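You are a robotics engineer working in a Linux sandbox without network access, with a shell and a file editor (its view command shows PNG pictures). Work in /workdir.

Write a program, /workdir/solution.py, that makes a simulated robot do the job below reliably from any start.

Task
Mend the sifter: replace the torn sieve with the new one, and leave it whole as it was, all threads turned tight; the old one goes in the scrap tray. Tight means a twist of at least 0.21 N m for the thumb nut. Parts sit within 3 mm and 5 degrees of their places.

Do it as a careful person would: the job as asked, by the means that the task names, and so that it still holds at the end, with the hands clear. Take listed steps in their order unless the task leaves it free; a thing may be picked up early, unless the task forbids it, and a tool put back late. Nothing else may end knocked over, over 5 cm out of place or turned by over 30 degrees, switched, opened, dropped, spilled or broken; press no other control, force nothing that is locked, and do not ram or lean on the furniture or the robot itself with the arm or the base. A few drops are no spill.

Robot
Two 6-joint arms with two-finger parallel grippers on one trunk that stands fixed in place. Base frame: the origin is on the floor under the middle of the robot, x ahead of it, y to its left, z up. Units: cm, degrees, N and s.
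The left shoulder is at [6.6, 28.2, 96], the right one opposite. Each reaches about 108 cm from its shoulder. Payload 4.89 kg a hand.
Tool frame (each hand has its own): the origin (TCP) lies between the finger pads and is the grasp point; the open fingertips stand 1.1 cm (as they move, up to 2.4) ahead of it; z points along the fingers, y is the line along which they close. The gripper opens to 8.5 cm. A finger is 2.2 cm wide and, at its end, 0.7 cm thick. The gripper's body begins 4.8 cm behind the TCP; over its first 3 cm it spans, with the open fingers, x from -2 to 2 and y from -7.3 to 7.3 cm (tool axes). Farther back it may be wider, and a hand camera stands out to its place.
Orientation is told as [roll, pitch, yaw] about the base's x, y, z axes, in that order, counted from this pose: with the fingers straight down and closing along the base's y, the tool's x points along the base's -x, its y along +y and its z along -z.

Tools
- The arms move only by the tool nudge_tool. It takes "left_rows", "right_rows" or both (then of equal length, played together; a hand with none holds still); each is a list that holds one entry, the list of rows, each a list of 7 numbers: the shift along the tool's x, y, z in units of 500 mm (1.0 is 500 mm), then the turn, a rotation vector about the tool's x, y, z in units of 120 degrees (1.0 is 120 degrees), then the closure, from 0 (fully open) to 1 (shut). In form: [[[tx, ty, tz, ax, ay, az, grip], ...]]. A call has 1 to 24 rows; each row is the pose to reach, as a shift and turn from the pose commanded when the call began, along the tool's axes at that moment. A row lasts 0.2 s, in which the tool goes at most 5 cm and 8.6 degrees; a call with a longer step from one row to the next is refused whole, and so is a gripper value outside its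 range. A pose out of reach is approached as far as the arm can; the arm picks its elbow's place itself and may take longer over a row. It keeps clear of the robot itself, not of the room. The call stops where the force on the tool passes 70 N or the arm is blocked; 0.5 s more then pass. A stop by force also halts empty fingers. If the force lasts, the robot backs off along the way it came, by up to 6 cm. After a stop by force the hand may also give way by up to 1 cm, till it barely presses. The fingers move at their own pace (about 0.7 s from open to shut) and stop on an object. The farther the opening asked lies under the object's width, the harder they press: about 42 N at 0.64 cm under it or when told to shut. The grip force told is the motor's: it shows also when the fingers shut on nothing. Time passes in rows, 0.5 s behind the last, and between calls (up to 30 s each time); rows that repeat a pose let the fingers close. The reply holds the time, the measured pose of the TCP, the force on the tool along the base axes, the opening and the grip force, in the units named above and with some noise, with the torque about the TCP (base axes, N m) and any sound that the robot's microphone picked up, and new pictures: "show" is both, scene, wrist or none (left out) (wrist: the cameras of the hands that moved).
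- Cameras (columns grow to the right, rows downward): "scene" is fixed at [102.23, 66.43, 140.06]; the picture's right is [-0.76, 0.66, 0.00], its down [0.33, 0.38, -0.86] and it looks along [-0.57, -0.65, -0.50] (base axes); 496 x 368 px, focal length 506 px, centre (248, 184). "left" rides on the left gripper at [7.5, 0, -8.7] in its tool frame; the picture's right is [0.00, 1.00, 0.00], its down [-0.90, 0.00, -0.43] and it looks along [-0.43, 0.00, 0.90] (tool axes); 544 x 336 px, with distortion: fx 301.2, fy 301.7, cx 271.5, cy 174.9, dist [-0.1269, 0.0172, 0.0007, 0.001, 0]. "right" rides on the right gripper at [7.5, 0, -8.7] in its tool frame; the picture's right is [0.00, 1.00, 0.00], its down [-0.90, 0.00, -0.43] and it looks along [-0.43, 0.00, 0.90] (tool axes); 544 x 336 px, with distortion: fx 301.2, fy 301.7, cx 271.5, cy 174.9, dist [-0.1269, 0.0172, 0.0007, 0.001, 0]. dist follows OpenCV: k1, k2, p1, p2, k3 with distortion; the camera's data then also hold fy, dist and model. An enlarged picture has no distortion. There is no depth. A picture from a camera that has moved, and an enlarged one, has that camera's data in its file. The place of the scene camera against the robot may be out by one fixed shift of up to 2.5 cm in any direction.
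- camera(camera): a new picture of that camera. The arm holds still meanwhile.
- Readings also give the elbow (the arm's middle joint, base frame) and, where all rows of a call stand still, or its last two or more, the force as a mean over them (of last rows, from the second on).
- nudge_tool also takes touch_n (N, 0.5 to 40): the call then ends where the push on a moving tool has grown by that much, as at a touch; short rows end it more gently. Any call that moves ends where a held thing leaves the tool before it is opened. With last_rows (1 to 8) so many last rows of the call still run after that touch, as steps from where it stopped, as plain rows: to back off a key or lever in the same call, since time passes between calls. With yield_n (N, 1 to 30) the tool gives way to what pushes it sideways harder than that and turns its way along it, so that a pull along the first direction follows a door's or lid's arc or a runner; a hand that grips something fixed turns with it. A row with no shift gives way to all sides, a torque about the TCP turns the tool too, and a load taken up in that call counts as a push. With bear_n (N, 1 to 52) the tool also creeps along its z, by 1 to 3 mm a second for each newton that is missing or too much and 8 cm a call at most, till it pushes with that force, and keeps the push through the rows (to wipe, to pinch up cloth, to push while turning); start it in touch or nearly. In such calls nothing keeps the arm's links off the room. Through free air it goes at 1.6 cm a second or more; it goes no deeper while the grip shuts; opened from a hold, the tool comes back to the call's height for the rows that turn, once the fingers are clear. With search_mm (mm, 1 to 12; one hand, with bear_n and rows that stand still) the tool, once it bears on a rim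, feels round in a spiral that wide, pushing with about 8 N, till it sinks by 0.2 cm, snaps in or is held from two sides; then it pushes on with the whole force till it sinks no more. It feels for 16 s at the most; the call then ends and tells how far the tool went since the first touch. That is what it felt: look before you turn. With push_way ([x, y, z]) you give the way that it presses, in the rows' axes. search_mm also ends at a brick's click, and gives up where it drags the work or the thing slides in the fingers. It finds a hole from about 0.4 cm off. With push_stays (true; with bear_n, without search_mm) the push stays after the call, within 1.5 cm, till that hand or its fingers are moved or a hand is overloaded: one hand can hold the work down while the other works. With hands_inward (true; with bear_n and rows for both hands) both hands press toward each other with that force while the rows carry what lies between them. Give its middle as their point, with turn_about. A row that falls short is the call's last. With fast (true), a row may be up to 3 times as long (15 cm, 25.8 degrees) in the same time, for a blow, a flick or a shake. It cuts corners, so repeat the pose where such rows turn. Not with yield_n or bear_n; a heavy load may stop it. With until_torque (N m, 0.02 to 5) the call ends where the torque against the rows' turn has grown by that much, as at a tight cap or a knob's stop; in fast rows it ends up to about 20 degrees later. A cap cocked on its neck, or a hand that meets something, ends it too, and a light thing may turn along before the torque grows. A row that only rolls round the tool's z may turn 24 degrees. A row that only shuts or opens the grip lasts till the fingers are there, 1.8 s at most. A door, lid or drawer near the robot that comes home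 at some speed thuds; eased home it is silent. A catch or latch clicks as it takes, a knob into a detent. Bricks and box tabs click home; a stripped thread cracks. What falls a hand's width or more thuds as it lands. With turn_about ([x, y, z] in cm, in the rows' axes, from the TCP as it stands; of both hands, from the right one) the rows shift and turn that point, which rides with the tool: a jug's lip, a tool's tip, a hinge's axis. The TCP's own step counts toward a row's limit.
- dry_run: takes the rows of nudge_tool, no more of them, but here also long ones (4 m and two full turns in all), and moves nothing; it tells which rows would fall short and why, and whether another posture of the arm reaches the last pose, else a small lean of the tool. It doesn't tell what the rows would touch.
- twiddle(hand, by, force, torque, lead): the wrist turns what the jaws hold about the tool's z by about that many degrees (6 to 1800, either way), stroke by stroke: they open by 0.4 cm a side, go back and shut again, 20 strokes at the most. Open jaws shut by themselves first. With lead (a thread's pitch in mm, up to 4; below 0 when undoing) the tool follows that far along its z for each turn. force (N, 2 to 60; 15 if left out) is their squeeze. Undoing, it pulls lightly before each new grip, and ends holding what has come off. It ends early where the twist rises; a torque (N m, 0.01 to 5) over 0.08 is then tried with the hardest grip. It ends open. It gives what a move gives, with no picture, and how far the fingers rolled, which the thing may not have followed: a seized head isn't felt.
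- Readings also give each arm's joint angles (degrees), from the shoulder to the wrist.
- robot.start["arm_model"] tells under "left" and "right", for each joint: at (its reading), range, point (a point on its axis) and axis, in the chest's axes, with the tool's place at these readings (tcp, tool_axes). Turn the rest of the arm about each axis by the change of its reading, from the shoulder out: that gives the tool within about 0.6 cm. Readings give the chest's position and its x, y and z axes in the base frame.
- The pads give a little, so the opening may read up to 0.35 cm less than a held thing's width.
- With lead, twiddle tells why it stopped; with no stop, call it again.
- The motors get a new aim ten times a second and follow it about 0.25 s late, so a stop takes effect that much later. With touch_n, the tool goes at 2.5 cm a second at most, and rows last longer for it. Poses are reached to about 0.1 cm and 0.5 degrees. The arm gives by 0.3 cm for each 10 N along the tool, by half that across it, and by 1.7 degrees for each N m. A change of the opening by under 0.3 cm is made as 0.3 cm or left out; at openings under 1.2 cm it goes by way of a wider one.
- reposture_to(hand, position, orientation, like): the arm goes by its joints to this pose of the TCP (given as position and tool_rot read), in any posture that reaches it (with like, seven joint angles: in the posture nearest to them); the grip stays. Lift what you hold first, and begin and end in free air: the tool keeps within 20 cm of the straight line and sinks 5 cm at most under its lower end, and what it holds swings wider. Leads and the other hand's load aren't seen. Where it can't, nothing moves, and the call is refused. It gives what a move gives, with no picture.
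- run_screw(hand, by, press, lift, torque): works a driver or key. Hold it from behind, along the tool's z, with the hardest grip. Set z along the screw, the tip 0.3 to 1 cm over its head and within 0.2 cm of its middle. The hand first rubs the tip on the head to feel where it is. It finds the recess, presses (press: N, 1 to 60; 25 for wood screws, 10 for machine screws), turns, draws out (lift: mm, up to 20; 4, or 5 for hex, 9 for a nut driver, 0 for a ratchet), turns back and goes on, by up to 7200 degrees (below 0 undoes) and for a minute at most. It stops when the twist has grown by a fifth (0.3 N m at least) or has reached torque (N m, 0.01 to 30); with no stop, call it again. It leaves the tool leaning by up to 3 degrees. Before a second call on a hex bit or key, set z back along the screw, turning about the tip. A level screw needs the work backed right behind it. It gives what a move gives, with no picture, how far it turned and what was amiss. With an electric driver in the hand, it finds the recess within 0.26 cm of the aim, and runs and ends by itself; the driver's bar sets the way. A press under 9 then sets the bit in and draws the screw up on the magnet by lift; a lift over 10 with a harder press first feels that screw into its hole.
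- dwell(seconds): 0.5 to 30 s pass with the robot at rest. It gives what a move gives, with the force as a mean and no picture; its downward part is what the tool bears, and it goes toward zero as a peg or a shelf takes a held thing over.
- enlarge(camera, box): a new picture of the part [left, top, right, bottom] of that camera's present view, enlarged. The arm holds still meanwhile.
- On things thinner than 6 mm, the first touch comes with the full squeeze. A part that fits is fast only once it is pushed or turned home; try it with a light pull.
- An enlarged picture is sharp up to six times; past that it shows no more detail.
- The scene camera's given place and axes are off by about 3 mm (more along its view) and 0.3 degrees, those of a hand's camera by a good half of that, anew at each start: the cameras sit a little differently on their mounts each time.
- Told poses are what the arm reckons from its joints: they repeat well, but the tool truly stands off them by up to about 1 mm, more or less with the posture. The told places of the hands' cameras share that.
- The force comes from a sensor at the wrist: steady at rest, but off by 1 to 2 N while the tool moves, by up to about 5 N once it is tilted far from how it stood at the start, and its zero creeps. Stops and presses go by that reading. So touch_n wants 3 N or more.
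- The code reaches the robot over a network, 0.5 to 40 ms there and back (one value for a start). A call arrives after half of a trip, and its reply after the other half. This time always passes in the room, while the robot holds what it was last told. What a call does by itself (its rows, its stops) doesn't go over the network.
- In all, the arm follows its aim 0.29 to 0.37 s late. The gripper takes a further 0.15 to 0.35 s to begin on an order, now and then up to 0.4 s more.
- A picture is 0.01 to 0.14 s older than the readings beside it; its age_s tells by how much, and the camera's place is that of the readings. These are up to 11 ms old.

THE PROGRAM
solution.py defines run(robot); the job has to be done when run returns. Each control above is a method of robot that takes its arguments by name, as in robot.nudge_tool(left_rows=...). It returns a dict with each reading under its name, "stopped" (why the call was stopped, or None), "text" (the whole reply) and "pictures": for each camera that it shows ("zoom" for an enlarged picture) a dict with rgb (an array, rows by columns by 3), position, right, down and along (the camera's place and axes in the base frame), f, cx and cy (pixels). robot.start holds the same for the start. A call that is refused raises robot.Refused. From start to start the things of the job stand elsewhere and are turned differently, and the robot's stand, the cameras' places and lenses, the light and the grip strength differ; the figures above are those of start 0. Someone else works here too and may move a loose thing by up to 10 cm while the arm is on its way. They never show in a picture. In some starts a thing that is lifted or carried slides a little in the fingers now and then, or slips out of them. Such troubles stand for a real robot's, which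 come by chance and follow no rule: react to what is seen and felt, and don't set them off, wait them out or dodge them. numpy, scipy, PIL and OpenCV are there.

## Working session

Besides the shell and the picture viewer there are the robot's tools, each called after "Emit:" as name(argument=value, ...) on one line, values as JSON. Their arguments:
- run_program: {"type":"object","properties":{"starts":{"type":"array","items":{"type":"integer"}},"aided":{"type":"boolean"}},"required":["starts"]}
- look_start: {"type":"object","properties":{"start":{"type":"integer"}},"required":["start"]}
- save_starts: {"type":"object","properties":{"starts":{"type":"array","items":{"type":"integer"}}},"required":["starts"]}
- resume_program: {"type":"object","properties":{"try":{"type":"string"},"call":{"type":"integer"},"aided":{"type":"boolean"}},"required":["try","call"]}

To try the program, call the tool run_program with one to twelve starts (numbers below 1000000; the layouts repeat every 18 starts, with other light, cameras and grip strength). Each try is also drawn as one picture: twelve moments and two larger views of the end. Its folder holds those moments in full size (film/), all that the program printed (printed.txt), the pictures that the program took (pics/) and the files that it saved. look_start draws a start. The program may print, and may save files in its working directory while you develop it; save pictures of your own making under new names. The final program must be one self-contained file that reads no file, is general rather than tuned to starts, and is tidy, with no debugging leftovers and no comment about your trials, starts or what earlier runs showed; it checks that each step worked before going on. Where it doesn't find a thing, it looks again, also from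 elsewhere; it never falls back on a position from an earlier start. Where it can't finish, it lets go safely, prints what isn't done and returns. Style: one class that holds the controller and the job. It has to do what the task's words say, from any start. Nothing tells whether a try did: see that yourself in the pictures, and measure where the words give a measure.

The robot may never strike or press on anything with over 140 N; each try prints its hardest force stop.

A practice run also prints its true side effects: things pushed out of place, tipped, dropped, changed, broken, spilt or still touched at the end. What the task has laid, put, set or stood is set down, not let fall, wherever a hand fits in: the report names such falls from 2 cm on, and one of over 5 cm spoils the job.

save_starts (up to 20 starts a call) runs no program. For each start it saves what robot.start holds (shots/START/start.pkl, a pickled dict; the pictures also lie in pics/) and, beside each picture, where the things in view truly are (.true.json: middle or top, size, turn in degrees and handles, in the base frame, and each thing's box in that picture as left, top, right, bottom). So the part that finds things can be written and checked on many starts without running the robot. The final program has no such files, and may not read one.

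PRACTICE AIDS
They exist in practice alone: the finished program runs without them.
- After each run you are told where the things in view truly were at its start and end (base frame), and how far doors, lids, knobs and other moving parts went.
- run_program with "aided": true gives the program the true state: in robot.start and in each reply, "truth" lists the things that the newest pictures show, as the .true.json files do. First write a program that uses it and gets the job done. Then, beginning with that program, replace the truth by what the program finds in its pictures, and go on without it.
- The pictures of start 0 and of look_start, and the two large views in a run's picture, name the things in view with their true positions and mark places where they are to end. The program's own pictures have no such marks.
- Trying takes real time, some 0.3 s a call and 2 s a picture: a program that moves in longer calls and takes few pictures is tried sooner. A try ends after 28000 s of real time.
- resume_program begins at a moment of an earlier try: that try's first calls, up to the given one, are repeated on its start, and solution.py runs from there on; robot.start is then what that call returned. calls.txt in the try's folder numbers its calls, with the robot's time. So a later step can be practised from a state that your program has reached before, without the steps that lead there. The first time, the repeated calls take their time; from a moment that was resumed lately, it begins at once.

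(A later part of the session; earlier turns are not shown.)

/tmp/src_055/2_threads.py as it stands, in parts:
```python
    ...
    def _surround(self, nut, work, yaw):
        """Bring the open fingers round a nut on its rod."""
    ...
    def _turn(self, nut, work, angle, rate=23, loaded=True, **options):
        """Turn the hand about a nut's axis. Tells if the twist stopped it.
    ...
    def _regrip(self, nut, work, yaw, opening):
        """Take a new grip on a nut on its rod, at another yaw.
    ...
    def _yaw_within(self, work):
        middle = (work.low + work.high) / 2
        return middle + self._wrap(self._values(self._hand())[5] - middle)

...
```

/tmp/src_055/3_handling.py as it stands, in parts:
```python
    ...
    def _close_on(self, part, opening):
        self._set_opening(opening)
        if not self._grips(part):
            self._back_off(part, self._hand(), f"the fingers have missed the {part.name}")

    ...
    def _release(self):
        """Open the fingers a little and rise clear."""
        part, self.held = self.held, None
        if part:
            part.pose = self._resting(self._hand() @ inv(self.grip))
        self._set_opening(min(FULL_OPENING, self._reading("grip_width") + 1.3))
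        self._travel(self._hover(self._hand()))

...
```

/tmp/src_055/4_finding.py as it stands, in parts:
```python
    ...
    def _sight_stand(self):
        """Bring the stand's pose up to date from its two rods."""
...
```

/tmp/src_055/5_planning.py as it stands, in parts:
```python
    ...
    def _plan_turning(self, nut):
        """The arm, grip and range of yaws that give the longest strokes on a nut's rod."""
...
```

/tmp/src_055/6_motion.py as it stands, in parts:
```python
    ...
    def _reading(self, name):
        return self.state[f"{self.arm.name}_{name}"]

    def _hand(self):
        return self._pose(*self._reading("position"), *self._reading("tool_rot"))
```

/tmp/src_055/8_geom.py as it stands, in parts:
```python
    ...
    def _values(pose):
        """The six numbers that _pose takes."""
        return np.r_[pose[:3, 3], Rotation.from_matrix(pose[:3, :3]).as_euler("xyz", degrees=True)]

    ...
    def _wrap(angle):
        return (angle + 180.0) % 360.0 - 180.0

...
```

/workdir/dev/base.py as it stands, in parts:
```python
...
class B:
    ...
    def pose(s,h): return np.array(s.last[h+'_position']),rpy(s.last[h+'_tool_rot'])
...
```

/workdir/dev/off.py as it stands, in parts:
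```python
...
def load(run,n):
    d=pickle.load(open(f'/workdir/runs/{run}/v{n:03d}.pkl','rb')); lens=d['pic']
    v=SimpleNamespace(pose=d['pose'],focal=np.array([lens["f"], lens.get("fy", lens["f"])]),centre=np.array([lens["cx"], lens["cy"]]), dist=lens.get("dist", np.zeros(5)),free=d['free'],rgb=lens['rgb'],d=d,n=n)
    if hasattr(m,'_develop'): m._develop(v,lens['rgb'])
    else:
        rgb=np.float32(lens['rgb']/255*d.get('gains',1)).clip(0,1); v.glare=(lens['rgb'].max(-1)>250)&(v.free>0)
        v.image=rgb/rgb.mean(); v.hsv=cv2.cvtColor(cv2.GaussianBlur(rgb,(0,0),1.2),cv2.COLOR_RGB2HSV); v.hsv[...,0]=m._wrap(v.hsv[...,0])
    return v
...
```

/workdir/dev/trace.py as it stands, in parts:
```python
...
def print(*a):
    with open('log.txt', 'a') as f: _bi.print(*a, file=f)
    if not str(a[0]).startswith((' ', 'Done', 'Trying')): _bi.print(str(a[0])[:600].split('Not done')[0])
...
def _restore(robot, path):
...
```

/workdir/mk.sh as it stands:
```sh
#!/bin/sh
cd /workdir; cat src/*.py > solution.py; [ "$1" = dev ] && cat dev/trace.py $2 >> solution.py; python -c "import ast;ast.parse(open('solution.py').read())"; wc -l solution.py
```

```bash
cd /workdir && cat src/3_handling.py && sed -n 1,227p src/5_planning.py
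```

```text
    # ---- Picking up and setting down

    def _fetch(self, part, places, choices, relay=True):
        """Pick a part up so that it can be set down at one of the places."""
        for _ in range(5):
            if self.held is part:
                return
            plan = self._plan(part, places, choices)
            if plan is None and relay:
                self._reserve(part, self.arms)
                self._park(part)
            elif plan is None:
                self._block(part)
                part.lost = not part.mounted
                self._make_room(part)
                raise InterruptedError(f"no grip suits the {part.name} and its spot")
            else:
                arm, grip, part.pose = plan
                self._use(arm)
                if self._reach_for(part, grip):
                    self._pick_up(part, grip)
        if self.held is not part:
            part.lost = not part.mounted
            raise InterruptedError(f"the {part.name} is not where it was seen")

    def _make_room(self, part):
        """If a part can't be gripped as it lies, move its nearest neighbour that can."""
        def free(thing):
            turns = self._turns(thing.pose, thing.shape.period)
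            return self._plan(thing, turns, self._choices(thing)) is not None

        others = [other for other in (*self.nuts, self.bar, self.lid, self.upper, self.new)
                  if not other.mounted and self._apart(other.pose, part.pose) < 15 and free(other)]
        if others and not free(part):
            other = min(others, key=lambda other: self._apart(other.pose, part.pose))
            other.spot = None
            self._park(other)

    def _pick_up(self, part, grip):
        """Close the fingers on a part and lift it. Only a picture tells where they hold the bar."""
        self._close_on(part, part.shape.squeeze)
        self._take(part, grip)
        resting = part.mounted or math.isclose(part.pose[2, 3], TABLE + part.shape.height)
        if not self._gauge(resting) and resting and part is self.bar and self._is_central(grip):
            self._back_off(part, self._hand(), f"the {part.name} is not held by its middle")
        self._lift()

    def _take(self, part, grip):
        self.held, self.grip, self.bias = part, grip, np.eye(4)

    def _tip_over(self, nut):
        """Turn a nut that does not lie upright by a quarter turn, and set it down so."""
        before = nut.shape
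        after = nut.lies[[lie is before for lie in nut.lies].index(True) - 1]
        quarter = after.lie @ inv(before.lie)
        self._reserve(nut, [self._nearest_arm(nut)])
        spot = self._at_height(nut.spot, TABLE + after.height)
        places = [place @ quarter for place in self._turns(spot, 0)]
        self._fetch(nut, places, [(arm, self._make_grip(before, lean, yaw)) for arm in self.arms
                                  for lean, yaw in ((55, 0), (35, 180))])
        nut.shape, self.grip, self.bias = after, quarter @ self.grip, np.eye(4)
        self._attempt(f"turn the {nut.name} over", self._park, nut)
        if nut.shape is nut.lies[0]:
            self._examine(nut, nut.shape, nut.pose)

    def _reach_for(self, part, grip):
        """Bring the open fingers round a part. False if it turns out to be elsewhere."""
        def differ(first, second):
            return self._apart(first, second) > 1.0 or norm((first - second)[:3, :3]) > 0.3

        if self.arm.correction is None:
            self._calibrate(part)
        aim = part.pose @ grip
        self._travel(self._hover(aim), part.shape.opening + (part.pose[2, 2] < 0.95))
        self._sight(part, from_here=True)
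        goal = part.pose @ grip
        if differ(aim, goal):
            return False
        if differ(self._hand(), goal):
            self._travel(self._hover(goal))
        if self._lower(goal) > 0.25:
            self._back_off(part, goal, f"the fingers do not get round the {part.name}")
        return True

    def _close_on(self, part, opening):
        self._set_opening(opening)
        if not self._grips(part):
            self._back_off(part, self._hand(), f"the fingers have missed the {part.name}")

    def _back_off(self, part, hand, reason):
        """Leave a grip that has failed. It is avoided from now on, and a loose part sought anew."""
        self.snags.append(hand)
        part.lost = not part.mounted
        self._release()
        raise InterruptedError(reason)

    def _grips(self, part):
        width, nominal = self._reading("grip_width"), part.shape.width
        return self._reading("grip_force") > 5 and max(0.15, nominal - 0.5) < width < nominal + 0.6

    def _lift(self):
        """Draw the held part straight up, and leave it if it sticks."""
        part, start = self.held, self._hand()
        clear = self._at_height(start, min(start[2, 3] + 3.0, self._hover(start)[2, 3]))
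        if self._follow([clear], 1.0, hold=0, touch_n=12):
            self._follow([start])
            self._release()
            raise InterruptedError(f"the {part.name} sticks")
        part.mounted = False
        self._leave_nook()
        self._travel(self._hover(self._hand()))

    def _leave_nook(self):
        """Take a nut that has fallen beside a rod out from under the bar."""
        load = self._hand() @ inv(self.grip)
        for nut in self.nuts:
            away = (load - self.stand @ nut.seat)[:2, 3]
            if norm(away) < 4.0 and load[2, 3] < TOP_RIM:
                self._follow([self._pose(*away * (4.5 / norm(away) - 1)) @ self._hand()])

    def _set_down(self, place, lead_in=0.0):
        """Lower the held part on to a place until it bears. Returns how far above it stays."""
        self._travel(self._hover(place @ self.grip))
        self._gauge()
        goal = place @ self.grip
        if self._ease(self.arm, goal, self.held) == -math.inf:
            raise InterruptedError(f"the {self.held.name} lies too askew in the fingers")
        self._travel(self._hover(goal))
        if self._lower(goal, lead_in + 0.8, 1.2) > 0.2 and lead_in:
            self._follow([self._pose(z=-0.5) @ goal], 0.1, hold=0, touch_n=7)
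        self._gauge()
        rim = self._ring(self.held.shape.radius + max(self.held.shape.centres))[0]
        return self._apply(self._hand() @ inv(self.grip), rim)[:, 2].max() - place[2, 3]

    def _lower(self, goal, slow=0.4, beyond=0.0):
        """Go straight down to a pose or past it, but only until something is felt."""
        if self._apart(self._hand(), goal) > 4.0:
            raise InterruptedError("the arm has fallen short")
        for z, step, force in ((slow, 2.0, 6), (-beyond, 0.12, 4)):
            above = self._at_height(goal, self._hand()[2, 3])
            if self._follow([above, self._pose(z=z) @ goal], step, hold=0, touch_n=force):
                break
        return self._hand()[2, 3] - goal[2, 3]

    def _release(self):
        """Open the fingers a little and rise clear."""
        part, self.held = self.held, None
        if part:
            part.pose = self._resting(self._hand() @ inv(self.grip))
        self._set_opening(min(FULL_OPENING, self._reading("grip_width") + 1.3))
        self._travel(self._hover(self._hand()))

    def _resting(self, pose):
        return self._with_yaw(pose, self._values(pose)[5])

    # ---- Planning

    def _choices(self, part, exact=False):
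        """The arms and grips that may be used on a part.

        Unless it is to be fitted, they may lean far and lie off its middle, for reach or room.
        """
        leans = (0, 8, -8, 16, -16, 25, -25, 35, -35)[:3 if exact else None]
        return [(arm, self._pose(x=shift) @ self._make_grip(part.shape, lean, yaw, way))
                for shift in part.shape.shifts[:1 if exact else None] for lean in leans
                for arm in self.arms for yaw in (0, 180)
                for way in ((1, -1) if part.shape.pinch[0] else (1,))]

    def _make_grip(self, shape, lean=0, yaw=0, way=1):
        """A grip that leans about the closing line and keeps the fingertips off the table."""
        side, depth = shape.pinch
        angle = math.radians(abs(lean))
        lowest = (FINGERTIP - PINCH) * math.cos(angle) + FINGER_WIDTH / 2 * math.sin(angle)
        depth = max(depth, lowest + 0.1 - shape.height)
        return self._pose(y=way * side, z=depth, pitch=lean) @ self._pose(z=PINCH, yaw=yaw)

    @staticmethod
    def _is_central(grip):
        return abs(grip[0, 3] - PINCH * grip[0, 2]) < 0.1

    def _turns(self, pose, period):
        """A pose turned by every multiple of a period; any turn will do for a round thing."""
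        return [pose @ self._pose(yaw=yaw) for yaw in range(0, 360, period or 20)]

    def _plan(self, part, places, choices):
        """The easiest arm, grip and reading of the part's pose for a move to one of the places."""
        sources = [part.pose] if part.mounted else self._turns(part.pose, part.shape.period)
        best, plan = -math.inf, None
        for arm, grip in choices:
            lean = math.degrees(math.acos(min(1, grip[2, 2])))
            shifted = not self._is_central(grip)
            cost = lean / 3 + 12 * shifted + 3 * (arm is not self.arm)
            if 10 - cost > best and not (part.mounted and (lean > 10 or shifted)):
                end, _ = self._easiest(arm, part, grip, places)
                start, source = self._easiest(arm, part, grip, sources, 1.5)
                if start + end - cost > best:
                    best, plan = start + end - cost, (arm, grip, source)
        return plan

    def _easiest(self, arm, part, grip, poses, bonus=0.0):
        """Score and pose of the easiest of a part's poses; the first one gets a bonus."""
        twist = self._posture(self.arm, self._hand()).twist
        scores = [self._ease(arm, pose @ grip, part) - bonus * (index > 0)
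                  - abs(self._posture(arm, pose @ grip).twist - twist) / 300
                  for index, pose in enumerate(poses)]
        return max(scores), poses[int(np.argmax(scores))]

    def _plan_turning(self, nut):
        """The arm, grip and range of yaws that give the longest strokes on a nut's rod."""
        plans = []
        for arm, lean in itertools.product(self.arms, (0, 8, -8)):
            grip = self._make_grip(nut.lies[0], lean)
            seat = self.stand @ nut.seat
            yaws = self._posture(arm, seat).heading + np.arange(-160, 161, 10)
            usable = [self._ease(arm, self._with_yaw(seat, yaw) @ grip, nut) > -math.inf
                      for yaw in yaws]
            for good, run in itertools.groupby(zip(usable, yaws), key=lambda pair: pair[0]):
                run = [yaw for _, yaw in run]
                if good and run[-1] - run[0] >= 80:
                    merit = run[-1] - run[0] - 10 * abs(lean) + (arm is self._nearest_arm(self.lid))
                    plans.append(SimpleNamespace(arm=arm, grip=grip, low=run[0], high=run[-1],
                                                 span=run[-1] - run[0], trim=np.zeros(3),
                                                 merit=merit))
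        if not plans:
            raise RuntimeError(f"the {nut.name} is out of reach")
        return max(plans, key=lambda plan: plan.merit)

    def _nearest_arm(self, thing):
        """The first arm, unless only the other one has the thing within easy reach."""
        where = (self.stand if thing.mounted or thing.pose is None else thing.pose)[:2, 3]
        return min(self.arms, key=lambda arm: max(EASY_REACH, math.dist(arm.base[:2], where)))

    def _reserve(self, part, arms):
        """Choose a spot of bare table for a part, near the stand and in reach of the arms."""
        cells = self._cells()[..., :2]
        room = self.table_room
        taken = [self._columns(other, pose) for other in self.things if other is not part
                 for pose in (other.pose, other.spot) if pose is not None]
        for x, y, radius, _ in np.concatenate([self._stand_columns(2.3), *taken]):
            room = np.minimum(room, norm(cells - (x, y), axis=-1) - radius)
        distance = norm(cells - self.stand[:2, 3], axis=-1)
        cost = distance - 1.2 * np.minimum(self.table_room - part.shape.radius, 12)
        for arm in arms:
            cost += 10 * np.maximum(norm(cells - arm.base[:2], axis=-1) - EASY_REACH, 0)
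        best, part.spot = -math.inf, None
        for yaw in range(0, part.shape.period or 1, 15):
            axis = self._pose(yaw=yaw)[:2, 0]
            margin = np.min([self._sample(room, cells - MAP_CORNER + x * axis)
                             for x in part.shape.centres], axis=0) - part.shape.radius
            merit = np.where((distance > 18) & (margin > 2), 4 * np.minimum(margin, 4) - cost,
                             -math.inf)
            if merit.max() > best:
                best, cell = merit.max(), cells.reshape(-1, 2)[merit.argmax()]
                part.spot = self._pose(*cell, TABLE + part.shape.height, yaw=yaw)
        if part.spot is None:
            raise RuntimeError(f"there is no room on the table for the {part.name}")

    def _block(self, part):
        """Give up a part's spot for good."""
        away = norm(self._cells()[..., :2] - part.spot[:2, 3], axis=-1)
        self.table_room, part.spot = np.minimum(self.table_room, away), None

    def _take_stance(self, shape, pose, height, turn):
        """Go where the camera sees a thing past the fingers and whatever they hold."""
        roll, pitch, yaw = self._values(self._hand())[3:]
        tilt = (roll, pitch) if self.held else (0, 0)
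        camera = self._camera(self.arm.lens, self.arm.mount, np.eye(4))
        points = self._apply(pose, self._hull(shape, 0.3))
        twist = self._posture(self.arm, self._hand()).twist
        best, stance = -math.inf, None
        for change, x, y in itertools.product(range(-180, 180, 30), (-4, 0, 6, 14),
                                              (0, -4, 4, -8, 8, -13, 13)):
            hand = self._with_yaw(pose, yaw + turn + change) @ self._pose(-x, -y, height, *tilt)
            offset = (hand @ self.arm.mount - pose)[:2, 3]
            cost = (abs(change) / 60 + math.hypot(x + 2, y) / 8
                    + norm(pose[:2, 2] - offset / max(norm(offset), 20)) * 8 * norm(pose[:2, 2]))
            if -cost > best:
                hand = self._hover(hand)
                posture = self._posture(self.arm, hand)
                shown = self._sample(camera.free, self._project(camera, self._apply(
                    inv(hand), points))).mean()
                merit = 18 * (shown - 1) - cost - abs(posture.twist - twist) / 300
                if posture.spare > 0.5 and abs(posture.twist) < WRIST_RANGE and merit > best:
                    best, stance = merit, hand
        if stance is not None:
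            self._travel(stance)

    def _within_reach(self, pose, spare=1.0):
        """A safe pose at or above the given one, drawn toward the arm as far as need be."""
        toward = (self.arm.base - pose[:3, 3]) * (1, 1, 0)
        while self._posture(self.arm, self._hover(pose)).spare < spare:
            pose = self._pose(*0.3 * toward / norm(toward)) @ pose
        return self._hover(pose)

    def _ease(self, arm, pose, part):
        """How comfortably a hand works on a part at a pose, up to 5; minus infinity if it can't."""
        posture = self._posture(arm, pose)
        if posture.spare < 0.3 or abs(posture.twist) > WRIST_RANGE or pose[2, 2] < 0.45:
            return -math.inf
        spare = self._posture(arm, self._hover(pose, arm=arm, part=part)).spare
        spheres = self._spheres(posture, pose, part.shape.opening)
        columns = [self._columns(other, other.pose) for other in self.things
                   if other is not part and other is not self.tray and other.pose is not None
                   and (other.seat is None or not other.mounted or not self._covers(other, part))]
        gap, dip = self._gaps(spheres, np.concatenate([self._stand_columns(), *columns]))
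        clearance = np.min(gap[dip > 0], initial=2.5)
        if spare < 0.3 or clearance < 0.4 or min(spheres[:, 2] - spheres[:, 3]) < TABLE - 0.2:
            return -math.inf
        snags = sum(math.dist(pose[:3, 3], snag[:3, 3]) < 2.0
                    and abs(pose[:3, 1] @ snag[:3, 1]) > 0.85 for snag in self.snags)
        return min(spare, 2.5) + clearance - 15 * abs(pose[2, 1]) - 3 * snags

    @staticmethod
    def _covers(other, part):
        """Whether a thing has to come off before a part of the sifter can be handled."""
        return other.seat[2, 3] > part.seat[2, 3]

    def _hover(self, pose, arm=None, part=None):
        """The given pose, raised as far as the hand and its load need to move sideways."""
        spheres = self._spheres(self._posture(arm or self.arm, pose), pose, 4.0)
        part = part or self.held
        if part:
            shape = part.shape
            load = (pose @ inv(self.grip) if part is self.held
                    else self._resting(pose) @ inv(self._make_grip(shape)))
            bottom = self._apply(load, self._hull(shape, 0.0))[:, 2].min()
            extent = shape.radius + max(shape.centres) + self._apart(load, pose)
            spheres = np.r_[spheres, [(*pose[:2, 3], bottom + extent, extent)]]
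        columns = [(0, 0, math.inf, TABLE + 4.0)]
        if self.stand is not None:
            columns.append((*self.stand[:2, 3], ROD_OFFSET + 1.5, NUT_TOP))
        gap, dip = self._gaps(spheres, np.array(columns))
        return self._pose(z=max(0.0, (dip + 1.0 - 3 * np.maximum(gap - 2.0, 0)).max())) @ pose

    @staticmethod
    def _gaps(spheres, columns):
        """For each sphere and upright column, their level gap and how far the top overlaps."""
        gap = norm(spheres[:, None, :2] - columns[:, :2], axis=-1) - spheres[:, 3:] - columns[:, 2]
        return gap, columns[:, 3] - spheres[:, 2:3] + spheres[:, 3:]

    def _spheres(self, posture, pose, opening):
        """The hand, its camera and the forearm as rows of x, y, z and radius."""
        spheres = [(-7.5, 0, 10, 3.0), (0, 0, 11, 4.6), (0, 0, 17, 4.6), (0, 0, HAND_LENGTH, 4.5)]
        for side in (-1, 1):
            spheres += [(0, side * (opening / 2 + 0.2), 1.1 - FINGERTIP, 1.1),
                        (0, side * (opening / 2 + 1.5), 2.5, 1.8), (0, side * 4.5, 6.5, 2.5)]
        spheres = np.array(spheres)
        return np.r_[np.c_[self._apply(pose, spheres[:, :3]), spheres[:, 3]],
                     np.c_[posture.links, np.full(len(posture.links), 4.5)]]

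    def _columns(self, thing, pose):
        """A thing as rows of x, y, radius and top."""
        centres = self._apply(pose, [(x, 0, 0) for x in thing.shape.centres])
        return np.insert(centres, 2, thing.shape.radius, axis=1)

    def _stand_columns(self, margin=0.0):
        base = itertools.product(np.linspace(-9.4, 9.4, 17), np.linspace(-5.9, 5.9, 11))
        columns = np.array([(x, y, 0.7 + margin, TABLE + 1.8) for x, y in base]
                           + [(x, 0, 0.8, ROD_TOP - 0.8) for x in (-ROD_OFFSET, ROD_OFFSET)])
        columns[:, :2] = self._apply(self.stand, columns[:, :3] * (1, 1, 0))[:, :2]
        return columns

    @staticmethod
    def _posture(arm, pose):
        """Spare reach, heading, wrist twist and points along the forearm for a hand's pose."""
        up = pose[:3, 2]
        wrist = pose[:3, 3] + HAND_LENGTH * up - arm.base
        heading = math.atan2(wrist[1], wrist[0]) + arm.side * math.asin(
            min(1, ARM_OFFSET / math.hypot(*wrist[:2])))
        across = np.array([-math.sin(heading), math.cos(heading), 0])
        forward = np.cross(across, up)
        bend = wrist - WRIST_LINK * forward / norm(forward)
        end = bend + arm.side * ARM_OFFSET * across
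        length = norm(end)
        along = min(UPPER_ARM, (UPPER_ARM ** 2 - FOREARM ** 2 + length ** 2) / (2 * length))
        rise = math.sqrt(UPPER_ARM ** 2 - along ** 2)
        elbow = (end * along + np.cross(end, across) * rise) / length
        return SimpleNamespace(
            spare=UPPER_ARM + FOREARM - length, heading=math.degrees(heading),
            twist=math.degrees(math.atan2(-forward @ pose[:3, 1], forward @ pose[:3, 0])),
            links=arm.base + np.r_[np.linspace(bend, end, 3), np.linspace(end, elbow, 7)[1:]])
```

```bash
cd /workdir && ls runs | tail -20; ls runs/056* ; cat runs/056*/printed.txt; sed -n 1,80p src/7_vision.py; cat /tmp/tq.py
```

```text
054_start8017
054_start8018
054_start8019
054_start8020
054_start8021
054_start8022
054_start8023
055_start8024
055_start8025
055_start8026
055_start8027
055_start8028
055_start8029
055_start8030
055_start8031
055_start8032
055_start8033
055_start8034
055_start8040
056_start8025
calls.txt
film
film.png
pics
printed.txt
solution.py
left 40.8 [0.07, 0.03, -0.01]
91:0.09 87:0.12 85:0.11 [stand -82.0] 82:0.19 79:0.26 76:0.22 [stand -82.0] 73:0.22 70:0.23 67:0.21 [stand -89.0] 64:0.27 61:0.20 58:0.16 [stand -95.0] 55:0.19 52:0.21 49:0.22 [stand -101.0] 46:0.26 43:0.22 40:0.20 [stand -106.0] 37:0.19 34:0.22 31:0.38 [stand -113.0] 28:0.39
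    # ---- Pictures

    def _picture(self, points=None, hide_held=True):
        """A picture from the working hand's camera, enlarged round the given points if it pays."""
        arm, hand = self.arm, self._hand()
        camera = self._camera(arm.lens, hand @ arm.mount, hand)
        size = np.array(camera.free.shape[::-1])
        pixels = np.array([(0, 0), size]) if points is None else self._project(camera, points)
        low, high = (pixels.min(0) - 6).clip(0, size - 40), (pixels.max(0) + 6).clip(40, size)
        if all(high - low < 0.75 * size):
            box = np.r_[low, np.maximum(high, low + 40)].astype(int).tolist()
            picture = self.robot.enlarge(camera=arm.name, box=box)["pictures"]["zoom"]
        else:
            picture = self.robot.camera(camera=arm.name)["pictures"][arm.name]
        view = self._camera(picture, self._camera_pose(picture), hand, hide_held)
        if arm.gains is None:
            arm.gains = self._white_balance(camera, arm.lens["rgb"])
        rgb = np.float32(picture["rgb"] / 255 * arm.gains).clip(0, 1)
        view.image = rgb / rgb.mean()
        view.hsv = cv2.cvtColor(cv2.GaussianBlur(rgb, (0, 0), 1.2), cv2.COLOR_RGB2HSV)
        view.hsv[..., 0] = self._wrap(view.hsv[..., 0])
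        view.glare = (picture["rgb"].max(-1) > 250) & (view.free > 0)
        return view

    @staticmethod
    def _white_balance(view, rgb):
        """The gains that give the open fingers in a wide picture their true colour."""
        pixels = rgb[cv2.dilate(view.free, np.ones((15, 15), np.uint8)) == 0]
        gains = FINGER_COLOUR / pixels[pixels.sum(1) <= np.percentile(pixels.sum(1), 80)].mean(0)
        return gains / gains.mean()

    @staticmethod
    def _camera_pose(picture):
        pose = np.eye(4)
        pose[:3] = np.c_[picture["right"], picture["down"], picture["along"], picture["position"]]
        return pose

    def _camera(self, lens, told, hand, hide_held=True):
        """A calibrated camera, with a mask of what the fingers and their load leave free."""
        view = SimpleNamespace(
            pose=told if self.arm.correction is None else told @ self.arm.correction,
            focal=np.array([lens["f"], lens.get("fy", lens["f"])]),
            centre=np.array([lens["cx"], lens["cy"]]), dist=lens.get("dist", np.zeros(5)),
            free=np.ones(lens["rgb"].shape[:2], np.uint8))
        inner = self._reading("grip_width") / 2
        tip = FINGERTIP - (inner / 3.9) ** 3
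        for side in (-1, 1):
            for half, ys, zs in ((1.15, (inner - 0.05, inner + 1.0), (-tip, 2.0)),
                                 (1.3, (inner + 0.3, inner + 2.0), (0.8, 3.0)),
                                 (1.5, (inner + 0.8, 7.5), (3.0, 5.0))):
                box = [(x, side * y, z) for x in (-half, half) for y in ys for z in zs]
                self._mask(view, self._apply(hand, box))
        if self.held and hide_held:
            self._mask(view, self._apply(hand @ inv(self.grip), self._hull(self.held.shape, 0.2)))
        return view

    def _centre_of(self, view, z):
        """The place at a height that the middle of a picture shows."""
        return self._along_ray(view, self._pose(*view.pose[:3, 3] + view.pose[:3, 2]), z)

    def _along_ray(self, view, pose, z):
        """A pose moved along the line of sight to a height."""
        ray = pose[:3, 3] - view.pose[:3, 3]
        return self._pose(*ray * (z - pose[2, 3]) / ray[2]) @ pose

    def _at_known_height(self, view, shape, pose, z):
        """A fitted pose moved to a height, along the line of sight to what shows of the thing."""
        shown = self._outline(view, shape, pose)[2]
        middle = self._pose(*shape.edges[0][shown].sum(0) / max(shown.sum(), 1))
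        return self._along_ray(view, pose @ middle, (pose @ middle - pose)[2, 3] + z) @ inv(middle)

    def _mask(self, view, points):
        outline = cv2.convexHull(np.int32(self._project(view, points).clip(-9999, 9999)))
        cv2.fillConvexPoly(view.free, outline, 0)

    @staticmethod
    def _project(view, points):
        local = (points - view.pose[:3, 3]) @ view.pose[:3, :3]
        depth = np.maximum(local[..., 2], 0.5)
        x, y = local[..., 0] / depth, local[..., 1] / depth
import re,glob,sys
for f in sorted(glob.glob('runs/05[3-9]*/log.txt')):
    out=[]
    for l in open(f):
        m=re.search(r'turn\((\w+) nut \S+ -47 2\) -> (\w+) <(\S+) (\S+) (\S+)\|(\S+) (\S+) (\S+)> F\[(.*?)\] T(\S+)',l)
        if m:
            F=eval(m[9]); out.append('%s%s %.2f %.0fN %.0f°'%(m[1][0],m[2][0],float(m[10]),(F[0]**2+F[1]**2)**.5,(y0-float(m[8]))%360))
        m=re.search(r'close_on.*\|\S+ \S+ (\S+)>',l)
        if m: y0=float(m[1])
    print(f[14:18],' | '.join(out))
```

View /workdir/start0/pics/000_scene.png

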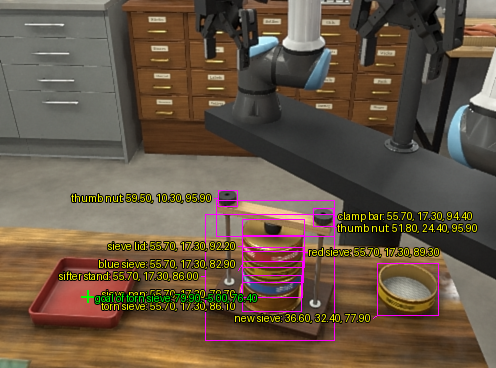

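```bash
cd /workdir && for d in runs/047* runs/010*; do echo == $d; cat $d/printed.txt | cut -c1-600 | head -30; done; tail -22 runs/056*/solution.py; python /tmp/tq.py | tail -14; grep -n "nut" src/4_finding.py src/8_geom.py src/7_vision.py | head -30
```

```text
== runs/047_start3027
press 0.0 [1.77, 1.05, -0.53] [(-21.0, [55.9, 9.1])]
133:0.22 131:0.26 129:0.36 127:0.30 126:0.38 124:0.46 122:0.44 119:0.23 117:0.28 115:0.24 113:0.25 111:0.25 [-5.6, 1.82, 0.33] [(-29.0, [56.1, 10.2])]
press 0.3 [-6.46, 2.41, 6.75] [(-29.0, [56.1, 10.2])]
109:0.27 107:0.33 105:0.35 103:0.26 101:0.28 99:0.28 97:0.26 95:0.28 93:0.27 91:0.21 89:0.19 87:0.27 [-7.63, -1.0, 6.0] [(-30.0, [56.2, 10.5])]
press 0.3 [-8.24, -1.31, 10.1] [(-30.0, [56.2, 10.4])]
85:0.28 83:0.29 81:0.35 79:0.40 77:0.35 76:0.46 73:0.38 72:0.52 69:0.35 67:0.45 66:0.48 64:0.39 [-7.19, 2.03, 8.42] [(-40.0, [56.8, 11.9])]
== runs/010_start0
rolled t 97.8 [51.89, 24.42, 101.77] 159.8 err [ 0.07  0.02 -0.03] [ 0.1 -0.1 -0.1] F [-0.3, -0.9, -0.7] T [0.12, -0.03, -0.01] w 2.93 22.0 j 165.0  
   TRUE [('sifter stand', [55.7, 17.4, 86.0], -61.0, 0), ('thumb nut', [51.8, 24.4, 99.8], 23.0, 0), ('thumb nut', [59.5, 10.4, 95.9], -61.0, 0)]
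over t 99.1 [51.87, 24.44, 99.34] 159.9 err [0.05 0.02 0.04] [ 0.1 -0.1  0. ] F [-0.2, -1.3, 0.2] T [0.19, -0.02, -0.01] w 2.93 22.1 j 165.0  
   TRUE [('sifter stand', [55.7, 17.4, 86.0], -61.0, 0), ('thumb nut', [51.8, 24.4, 97.4], 23.0, 0), ('thumb nut', [59.5, 10.4, 95.9], -61.0, 0)]
touch t 101.5 [51.85, 24.45, 98.62] 159.9 err [0.03 0.03 0.  ] [ 0.1 -0.1  0. ] F [-0.9, -0.7, 1.0] T [0.12, -0.09, 0.02] w 2.93 22.3 j 165.0 stopped in row 9 (left hand): the force on the tool changed by as much as was asked; the c 
   TRUE [('sifter stand', [55.6, 17.4, 86.0], -61.0, 0), ('thumb nut', [51.8, 24.4, 96.7], 23.0, 0), ('thumb nut', [59.5, 10.4, 95.9], -61.0, 0)]
press t 102.4 [51.85, 24.45, 98.62] 159.9 err [0.03 0.03 0.05] [ 0.1 -0.1  0. ] F [-1.0, -0.9, 1.1] T [0.12, -0.09, 0.01] w 2.93 21.6 j 165.0  
stroke t 106.0 [51.84, 24.46, 98.49] -159.8 err [0.02 0.04 0.03] [ 0.  -0.1  0.3] F [0.1, -0.2, 0.2] T [0.17, 0.16, 0.03] w 2.93 21.8 j -154.7  
   TRUE [('sifter stand', [55.6, 17.4, 86.0], -61.0, 0), ('thumb nut', [51.8, 24.4, 96.6], 64.0, 0), ('thumb nut', [59.5, 10.4, 95.9], -61.0, 0)]
  pull t 107.0 [51.83, 24.46, 98.49] -159.9 err [ 0.01  0.04 -0.27] [-0.1 -0.1  0.2] F [0.8, -1.6, -8.5] T [0.18, 0.1, -0.01] w 2.93 22.7 j -154.8  
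stroke t 118.3 [51.85, 24.44, 98.38] -159.9 err [ 0.03  0.02 -0.02] [ 0.2 -0.2  0.2] F [-0.2, -0.4, 0.6] T [0.06, -0.02, 0.03] w 2.95 20.3 j -154.7  
   TRUE [('sifter stand', [55.6, 17.4, 86.0], -61.0, 0), ('thumb nut', [51.8, 24.4, 96.5], 104.0, 0), ('thumb nut', [59.5, 10.4, 95.9], -61.0, 0)]
stroke t 128.8 [51.85, 24.47, 98.3] -160.1 err [0.03 0.05 0.01] [-0.2 -0.2 -0. ] F [-0.4, -0.6, 0.4] T [0.07, -0.02, 0.05] w 3.0 20.4 j -155.1  
   TRUE [('sifter stand', [55.6, 17.4, 86.0], -61.0, 0), ('thumb nut', [51.8, 24.4, 96.4], 144.0, 0), ('thumb nut', [59.5, 10.4, 95.9], -61.0, 0)]
stroke t 139.2 [51.86, 24.44, 98.2] -159.9 err [0.04 0.02 0.02] [0.  0.  0.2] F [-0.5, -1.0, 0.0] T [0.11, -0.06, 0.04] w 2.93 20.2 j -154.8  
   TRUE [('sifter stand', [55.6, 17.4, 86.0], -61.0, 0), ('thumb nut', [51.8, 24.4, 96.2], -176.0, 0), ('thumb nut', [59.5, 10.4, 95.9], -61.0, 0)]
stroke t 149.5 [51.86, 24.44, 98.1] -159.8 err [0.04 0.02 0.04] [0.  0.  0.3] F [0.0, -1.1, 0.4] T [0.11, 0.02, 0.03] w 2.95 19.1 j -154.7  
   TRUE [('sifter stand', [55.6, 17.4, 86.0], -61.0, 0), ('thumb nut', [51.8, 24.5, 96.1], -136.0, 0), ('thumb nut', [59.5, 10.4, 95.9], -61.0, 0)]
stroke t 161.2 [51.86, 24.47, 98.01] -160.1 err [0.04 0.05 0.06] [-0.1 -0.3 -0. ] F [-0.6, -0.3, 0.9] T [0.01, -0.07, 0.01] w 3.0 19.7 j -155.1  
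   TRUE [('sifter stand', [55.6, 17.4, 86.0], -61.0, 0), ('thumb nut', [51.8, 24.5, 96.0], -96.0, 0), ('thumb nut', [59.5, 10.4, 95.9], -61.0, 0)]
stroke t 171.7 [51.85, 24.44, 97.92] -59.0 err [0.03 0.02 0.04] [-0.1 -0.2  0. ] F [-0.2, -1.2, 0.4] T [0.19, -0.02, -0.1] w 2.88 20.5 j -53.9 stopped in row 18 (left hand): the torque grew by the amount asked; the commanded pose is  
   TRUE [('sifter stand', [55.6, 17.4, 86.0], -61.0, 0), ('thumb nut', [51.8, 24.4, 95.9], 46.0, 0), ('thumb nut', [59.5, 10.4, 95.9], -61.0, 0)]
    ['time: 171.7', 'left_position: [51.85, 24.44, 97.92]', 'left_tool_rot: [0.1, -0.2, -59.0]', 'left_contact_force: [-0.2, -1.2, 0.4]', 'left_ft_torque: [0.19, -0.02, -0.1]', 'left_grip_width: 2.88', 'left_grip_force: 20.5', "left joints allow a turn about the tool's z of: [120.0, -220.0]", 'stopped in row 18 (left hand): the torque grew by the amount asked; the commanded pose is now the measured one']
regrip t 176.5 [51.82, 24.44, 97.91] 63.0 err [0.   0.02 0.03] [-0.1 -0.5  2. ] F [-1.0, -0.6, -0.1] T [0.1, 0.03, 0.03] w 2.88 41.6 j 68.0  
[0.2, 0.1, 0.09] t 179.4 [51.82, 24.45, 97.91] 55.9 err [0.   0.03 0.03] [-0.3 -0.4  1.9] F [-0.1, -0.9, -0.6] T [0.11, -0.08, 0.09] w 2.88 41.0 j 60.9  
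[0.32, 0.11, 0.06] t 182.5 [51.83, 24.45, 97.91] 48.9 err [0.01 0.03 0.03] [-0.3 -0.3  1.9] F [1.5, -2.3, -0.1] T [0.29, -0.05, 0.06] w 2.88 41.9 j 53.9  
   TRUE [('sifter stand', [55.6, 17.4, 86.0], -61.0, 0), ('thumb nut', [51.8, 24.5, 95.9], 34.0, 0), ('thumb nut', [59.5, 10.4, 95.9], -61.0, 0)]
[0.44, 0.14, 0.13] t 185.4 [51.83, 24.45, 97.91] 42.1 err [0.01 0.03 0.03] [-0.2 -0.3  2.1] F [0.0, -1.4, 0.2] T [0.01, -0.22, 0.13] w 2.88 41.6 j 47.1  
[0.52, 0.34, 0.1] t 188.4 [51.83, 24.45, 97.9] 35.0 err [0.01 0.03 0.02] [-0.2 -0.3  2. ] F [1.0, -1.0, 0.4] T [0.47, 0.1, 0.1] w 2.93 41.7 j 40.0  
   TRUE [('sifter stand', [55.6, 17.4, 86.0], -61.0, 0), ('thumb nut', [51.8, 24.5, 95.9], 22.0, 0), ('thumb nut', [59.5, 10.4, 95.9], -61.0, 0)]
import numpy as np
def run(robot):
    s=robot.start; arm='left' if s['left_grip_force']>5 else 'right'
    print(arm,s[arm+'_grip_force'],s[arm+'_ft_torque'])
    out=[]
    for i in range(22):
        r=robot.nudge_tool(**{arm+'_rows':[[[0,0,0,0,0,1.5/120,1]]+[[0,0,0,0,0,3/120,1]]*3]},show='scene' if i%3==2 else 'none')
        t=[x for x in r.get('truth') or [] if 'stand' in x['name']]
        out.append('%.0f:%.2f%s'%(r[arm+'_tool_rot'][2],r[arm+'_ft_torque'][2],(' [stand %s]'%t[0]['yaw']) if t and i%3==2 else ''))
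    print(' '.join(out))
8022 fT -0.17 1N 17° | fT -0.20 1N 1° | sT -0.27 1N 31° | sT -0.13 1N 3°
8023 fT -0.15 2N 31° | fT -0.14 2N 5° | sT -0.30 3N 18° | sT -0.18 1N 2°
8024 fT -0.21 1N 43° | fT -0.38 1N 25° | sT -0.19 2N 15° | sT -0.18 2N 7°
8025 fT -0.32 0N 21° | fT -0.34 2N 1° | sT -0.10 0N 27° | sT -0.20 1N 3°
8026 fT -0.27 1N 29° | fT -0.19 1N 2° | sT -0.13 1N 13° | sT -0.24 1N 2°
8027 fT -0.14 0N 32° | fT -0.40 0N 9° | sT -0.13 3N 25° | sT -0.25 0N 2°
8028 fT -0.23 0N 33° | fT -0.17 0N 12° | sT -0.29 1N 25° | sT -0.27 1N 6°
8029 fT -0.21 0N 18° | fT -0.27 1N 1° | sT -0.08 1N 12° | sT -0.20 1N 5°
8030 fT -0.21 1N 16° | fT -0.29 1N 2° | sT -0.11 1N 16° | sT -0.27 1N 7°
8031 fT -0.28 2N 19° | fT -0.30 1N 1° | sT -0.20 1N 16° | sT -0.27 2N 1°
8032 fT -0.17 0N 13° | fT -0.11 0N 2° | sT -0.20 0N 16° | sT -0.30 0N 2°
8033 fT -0.20 2N 17° | fT -0.24 1N 1° | sT -0.26 1N 25° | sT -0.27 1N 1°
8034 fT -0.23 1N 20° | fT -0.16 0N 4° | sT -0.28 1N 16° | sT -0.26 2N 6°
8040 fT -0.17 1N 11° | fT -0.18 2N 2° | sT -0.17 0N 17° | sT -0.19 1N 2°
src/4_finding.py:72:        """Whether a sighting is of a known thing that looks alike, as the lid's knob does a nut."""
src/4_finding.py:87:            fits = [(support + 0.1 * (lie is self.shapes["upturned nut"]), lie, pose)
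src/4_finding.py:99:        """Whether a sighting has a nut's plain surface. Any outline finds edges in a mesh."""
src/4_finding.py:105:    def _rod_mark(self, nut):
src/4_finding.py:106:        """What shows at the top of a nut's rod, and its pose."""
src/4_finding.py:107:        if nut.mounted:
src/4_finding.py:108:            return nut.shape, nut.pose
src/4_finding.py:110:        return shape, self._at_height(self.stand @ nut.seat, ROD_TOP)
src/4_finding.py:115:            ends = [self._inspect(*self._rod_mark(nut)) for nut in self.nuts]
src/4_finding.py:126:                    for shape, end in map(self._rod_mark, self.nuts)))
src/8_geom.py:66:        def nut(edges, probes, height, depth, period=0, **lie):
src/8_geom.py:82:            "nut": nut([ring(1.49), ring(0.415, 0, 24), ring(1.47, -1.1, 24, facing=1)],
src/8_geom.py:84:            "nut on edge": nut(arcs + ends, ring(0.4, -0.1, 8, -0.35), 2.98, -1.49, 360,
src/8_geom.py:86:            "upturned nut": nut([ring(1.49, -0.5), ring(0.9), ring(0.42, -0.1, 24),
src/7_vision.py:180:            if askew and shape is self.shapes["nut on edge"]:
```

```bash
cd /workdir && for s in 8040 8029 8025 8026; do d=runs/055_start$s; echo $s $(ls $d | grep ck | sed 's/ck//;s/.pkl//' | sort -n | tail -1) $(tail -1 $d/calls.txt | cut -c1-80); done
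cat > /tmp/x_twist.py <<'EOF'


def run(robot):
    import glob
    r = robot.camera(camera='scene')
    st = [x for x in r['truth'] if x['name'] == 'sifter stand'][0]
    best = None
    for d in glob.glob('/workdir/runs/055_start*'):
        ck = max(glob.glob(d + '/ck*.pkl'), key=lambda p: int(p.split('ck')[-1][:-4]))
        c = _pk.load(open(ck, 'rb'))
        e = abs(c['arms'][0].lens['f'] - robot.camera.__self__.start.get('_f', c['arms'][0].lens['f'])) if 0 else 0
        e = math.dist(c['stand'][:2, 3], st['centre'][:2]) + 50 * abs(c['state']['pictures']['scene']['f'] - r['pictures']['scene']['f']) if 0 else math.dist(c['stand'][:2, 3], st['centre'][:2])
        if d.endswith(WHICH) and (best is None or e < best[0]): best = (e, ck)
    _bi.print(best)
    m = _restore(robot, best[1]); m.held = None
    for a in m.arms: a.opening = FULL_OPENING
    for n in m.nuts:
        n.mounted = True; n.shape = n.lies[0]; n.pose = m.stand @ n.seat; n.spot = None
    def rel(nut):
        tr = m.robot.camera(camera='scene')['truth'] + m.robot.camera(camera=m.arm.name)['truth']
        s = [x for x in tr if x['name'] == 'sifter stand'][0]
        k = min([x for x in tr if x['name'] == 'thumb nut'], key=lambda x: math.dist(x['centre'][:2], nut.pose[:2, 3]))
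        return (k['yaw'] - s['yaw']), s['yaw']
    for nut in m.nuts:
        m._sight_stand()
        work = m._plan_turning(nut)
        mid = (work.low + work.high) / 2
        m._surround(nut, work, mid)
        r0, s0 = rel(nut)
        m._close_on(nut, 0.0)
        m._turn(nut, work, 60, 6)
        out = ['%s end=0 (stand %d) loosened %+d' % (nut.name, s0, m._wrap(rel(nut)[0] - r0))]
        for thr in (0.06, 0.12, 0.17, 0.21, 0.26, 0.34, 0.42):
            m._regrip(nut, work, m._yaw_within(work), 0.0)
            pre = m._reading('ft_torque')[2]
            y0 = m._values(m._hand())[5]
            stopped = False
            for _ in range(3):
                stopped = stopped or m._turn(nut, work, -23, 1, until_torque=float(max(0.03, thr - m._reading('ft_torque')[2])))
            r, s = rel(nut)
            out.append('thr %.2f pre %.2f hand %.0f %s rel %+d stand %d T %.2f' % (thr, pre, m._wrap(m._values(m._hand())[5] - y0), stopped, m._wrap(r - r0), s, m._reading('ft_torque')[2]))
        _bi.print('\n  '.join(out))
        m._release()
WHICH = ('8040', '8029', '8025', '8026')
EOF
./mk.sh dev /tmp/x_twist.py; python - <<'EOF'
import pickle,glob
for s in (8040,8029,8025,8026):
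    ck=max(glob.glob(f'/workdir/runs/055_start{s}/ck*.pkl'),key=lambda p:int(p.split('ck')[-1][:-4]))
    print(s,pickle.load(open(ck,'rb'))['stand'][:2,3])
EOF
```

```text
8040 430 523 999.2 s nudge_tool
8029 455 536 977.9 s nudge_tool
8025 422 503 916.8 s nudge_tool
8026 424 505 922.3 s nudge_tool
1571 solution.py
8040 [75.53489262 16.02923569]
8029 [82.96326993 21.43215503]
8025 [72.07658505  5.41496572]
8026 [64.70988392  3.29351751]
```

Emit:
resume_program(try="055_start8040", call=523, aided=true)

```text
start 8040: the program ran to its end; ended at 1172 s after 148 calls; force stops 0; side effects: none; picture: runs/057_start8040/film.png
truly, at the start (base frame, cm): sifter stand middle [75.9, 15.8, 86.0], turned -59.0 degrees; sieve pan middle [75.9, 15.8, 79.7], turned -59.0 degrees; blue sieve middle [75.9, 15.8, 82.9], turned -59.0 degrees; new sieve middle [63.8, 34.9, 77.9], turned -14.0 degrees; red sieve middle [75.9, 15.8, 89.3], turned -59.0 degrees; sieve lid middle [75.9, 15.8, 92.2], turned -59.0 degrees; clamp bar middle [75.9, 15.8, 94.4], turned -59.0 degrees; thumb nut middle [71.7, 22.7, 95.9], turned -59.0 degrees; thumb nut middle [80.0, 9.0, 95.9], turned -59.0 degrees; torn sieve middle [75.9, 15.8, 86.1], turned -59.0 degrees; scrap tray top [94.0, -12.0, 76.4], turned -45.0 degrees
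truly, at the end (base frame, cm): sifter stand middle [75.7, 16.0, 86.0], turned -58.0 degrees; sieve pan middle [75.6, 15.9, 79.7], turned -57.0 degrees; blue sieve middle [75.6, 15.9, 82.9], turned -57.0 degrees; new sieve middle [75.6, 15.9, 86.1], turned -72.0 degrees; red sieve middle [75.5, 15.9, 89.3], turned -56.0 degrees; sieve lid middle [75.5, 15.9, 92.2], turned -60.0 degrees; clamp bar middle [75.6, 16.0, 94.5], turned -58.0 degrees; thumb nut middle [71.4, 22.7, 96.0], turned 46.0 degrees; thumb nut middle [79.9, 9.2, 95.9], turned 166.0 degrees; torn sieve middle [93.8, -12.0, 78.3], turned -105.0 degrees; scrap tray middle [94.0, -12.0, 77.5], turned -45.0 degrees; oval steel dish middle [109.8, 8.7, 76.8], turned 53.0 degrees
(0.20967190539480668, '/workdir/runs/055_start8040/ck430.pkl')
first nut end=0 (stand -58) loosened +48
  thr 0.06 pre -0.01 hand -17 True rel +31 stand -58 T -0.02
  thr 0.12 pre 0.01 hand -10 True rel +21 stand -58 T -0.10
  thr 0.17 pre 0.06 hand -2 True rel +19 stand -58 T -0.12
  thr 0.21 pre 0.01 hand -5 True rel +14 stand -58 T -0.06
  thr 0.26 pre 0.00 hand -5 True rel +9 stand -58 T -0.18
  thr 0.34 pre -0.01 hand -10 True rel +0 stand -58 T -0.14
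  thr 0.42 pre -0.03 hand -7 True rel -7 stand -58 T -0.10
second nut end=0 (stand -58) loosened +59
  thr 0.06 pre 0.01 hand -30 True rel +30 stand -58 T -0.03
  thr 0.12 pre 0.02 hand -9 True rel +21 stand -58 T -0.10
  thr 0.17 pre 0.01 hand -5 True rel +16 stand -58 T -0.04
  thr 0.21 pre 0.00 hand -5 True rel +11 stand -58 T -0.15
  thr 0.26 pre 0.00 hand -4 True rel +7 stand -58 T -0.22
  thr 0.34 pre 0.01 hand -5 True rel +2 stand -58 T -0.22
  thr 0.42 pre 0.12 hand -17 True rel +0 stand -58 T -0.06
```

Emit:
resume_program(try="055_start8025", call=503, aided=true)

```text
start 8025: the program crashed; ended at 1048 s after 50 calls; force stops 0; side effects: none; picture: runs/058_start8025/film.png
truly, at the start (base frame, cm): sifter stand middle [72.0, 5.2, 86.0], turned -81.0 degrees; sieve pan middle [72.0, 5.2, 79.7], turned -81.0 degrees; blue sieve middle [72.0, 5.2, 82.9], turned -81.0 degrees; new sieve middle [57.8, 24.4, 77.9], turned 155.0 degrees; red sieve middle [72.0, 5.2, 89.3], turned -81.0 degrees; sieve lid middle [72.0, 5.2, 92.2], turned -81.0 degrees; clamp bar middle [72.0, 5.2, 94.4], turned -81.0 degrees; thumb nut middle [70.7, 13.1, 95.9], turned -81.0 degrees; thumb nut middle [73.3, -2.7, 95.9], turned -81.0 degrees; torn sieve middle [72.0, 5.2, 86.1], turned -81.0 degrees; scrap tray top [94.0, -12.0, 76.4], turned -45.0 degrees
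truly, at the end (base frame, cm): sifter stand middle [73.3, 5.5, 86.0], turned -91.0 degrees; sieve pan middle [73.4, 5.4, 79.7], turned -91.0 degrees; blue sieve middle [73.4, 5.4, 82.9], turned -91.0 degrees; new sieve middle [73.4, 5.4, 86.1], turned 61.0 degrees; red sieve middle [73.4, 5.4, 89.3], turned -91.0 degrees; sieve lid middle [73.5, 5.4, 92.2], turned -92.0 degrees; clamp bar middle [73.4, 5.6, 94.4], turned -91.0 degrees; thumb nut middle [73.5, 13.5, 95.9], turned -4.0 degrees; thumb nut middle [73.2, -2.5, 95.9], turned -9.0 degrees; torn sieve middle [93.8, -12.0, 78.3], turned -56.0 degrees; scrap tray top [94.0, -12.0, 76.4], turned -45.0 degrees; scrap tray middle [94.0, -12.0, 77.5], turned -45.0 degrees
(1.2263665745599452, '/workdir/runs/055_start8025/ck422.pkl')
Traceback (most recent call last):
  File "solution.py", line 1552, in run
    m._sight_stand()
    ~~~~~~~~~~~~~~^^
  File "solution.py", line 658, in _sight_stand
    raise InterruptedError("the rods of the stand are not in sight")
InterruptedError: the rods of the stand are not in sight
```

Emit:
resume_program(try="055_start8029", call=536, aided=true)

```text
start 8029: the program ran to its end; ended at 1156 s after 149 calls; force stops 0; side effects: none; picture: runs/059_start8029/film.png
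truly, at the start (base frame, cm): sifter stand middle [83.1, 21.3, 86.0], turned -122.0 degrees; sieve pan middle [83.1, 21.3, 79.7], turned -122.0 degrees; blue sieve middle [83.1, 21.3, 82.9], turned -122.0 degrees; new sieve middle [60.6, 24.7, 77.9], turned 167.0 degrees; red sieve middle [83.1, 21.3, 89.3], turned -122.0 degrees; sieve lid middle [83.1, 21.3, 92.2], turned -122.0 degrees; clamp bar middle [83.1, 21.3, 94.4], turned -122.0 degrees; thumb nut middle [87.4, 28.1, 95.9], turned -122.0 degrees; thumb nut middle [78.8, 14.6, 95.9], turned -122.0 degrees; torn sieve middle [83.1, 21.3, 86.1], turned -122.0 degrees; scrap tray top [94.0, -12.0, 76.4], turned -45.0 degrees
truly, at the end (base frame, cm): sifter stand middle [82.8, 21.7, 86.0], turned -123.0 degrees; sieve pan middle [82.7, 21.8, 79.7], turned -123.0 degrees; blue sieve middle [82.7, 21.8, 82.9], turned -123.0 degrees; new sieve middle [82.7, 21.8, 86.1], turned -138.0 degrees; red sieve middle [82.7, 21.8, 89.3], turned -123.0 degrees; sieve lid middle [82.7, 21.9, 92.2], turned -123.0 degrees; clamp bar middle [82.8, 21.6, 94.4], turned -124.0 degrees; thumb nut middle [87.2, 28.4, 95.9], turned -30.0 degrees; thumb nut middle [78.4, 15.0, 95.9], turned -48.0 degrees; torn sieve middle [93.6, -12.2, 78.3], turned -175.0 degrees; scrap tray top [94.0, -12.0, 76.4], turned -45.0 degrees; banana leaf middle [100.9, 48.1, 76.3], turned 45.0 degrees; copper censer middle [116.5, 37.6, 79.0], turned 45.0 degrees; oval steel dish middle [109.8, 8.7, 76.8], turned 53.0 degrees; bamboo lid middle [91.5, 64.7, 81.4], turned 37.0 degrees; clove jar middle [91.5, 64.7, 78.7], turned 37.0 degrees
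(0.0927686574895798, '/workdir/runs/055_start8029/ck455.pkl')
first nut end=0 (stand -123) loosened +60
  thr 0.06 pre 0.02 hand -11 True rel +49 stand -123 T 0.00
  thr 0.12 pre 0.01 hand -26 True rel +23 stand -123 T -0.02
  thr 0.17 pre 0.00 hand -8 True rel +16 stand -124 T -0.07
  thr 0.21 pre 0.01 hand -6 True rel +11 stand -124 T -0.03
  thr 0.26 pre -0.02 hand -6 True rel +5 stand -124 T -0.22
  thr 0.34 pre -0.02 hand -17 True rel +2 stand -125 T -0.06
  thr 0.42 pre -0.04 hand -12 True rel -8 stand -125 T -0.23
second nut end=0 (stand -125) loosened +59
  thr 0.06 pre 0.04 hand -0 True rel +59 stand -125 T 0.00
  thr 0.12 pre 0.03 hand -35 True rel +24 stand -125 T -0.05
  thr 0.17 pre 0.01 hand -9 True rel +14 stand -124 T -0.10
  thr 0.21 pre 0.04 hand -2 True rel +13 stand -124 T -0.10
  thr 0.26 pre 0.03 hand -4 True rel +9 stand -124 T -0.06
  thr 0.34 pre 0.01 hand -8 True rel +3 stand -124 T -0.11
  thr 0.42 pre 0.06 hand -3 True rel +0 stand -123 T -0.12
```

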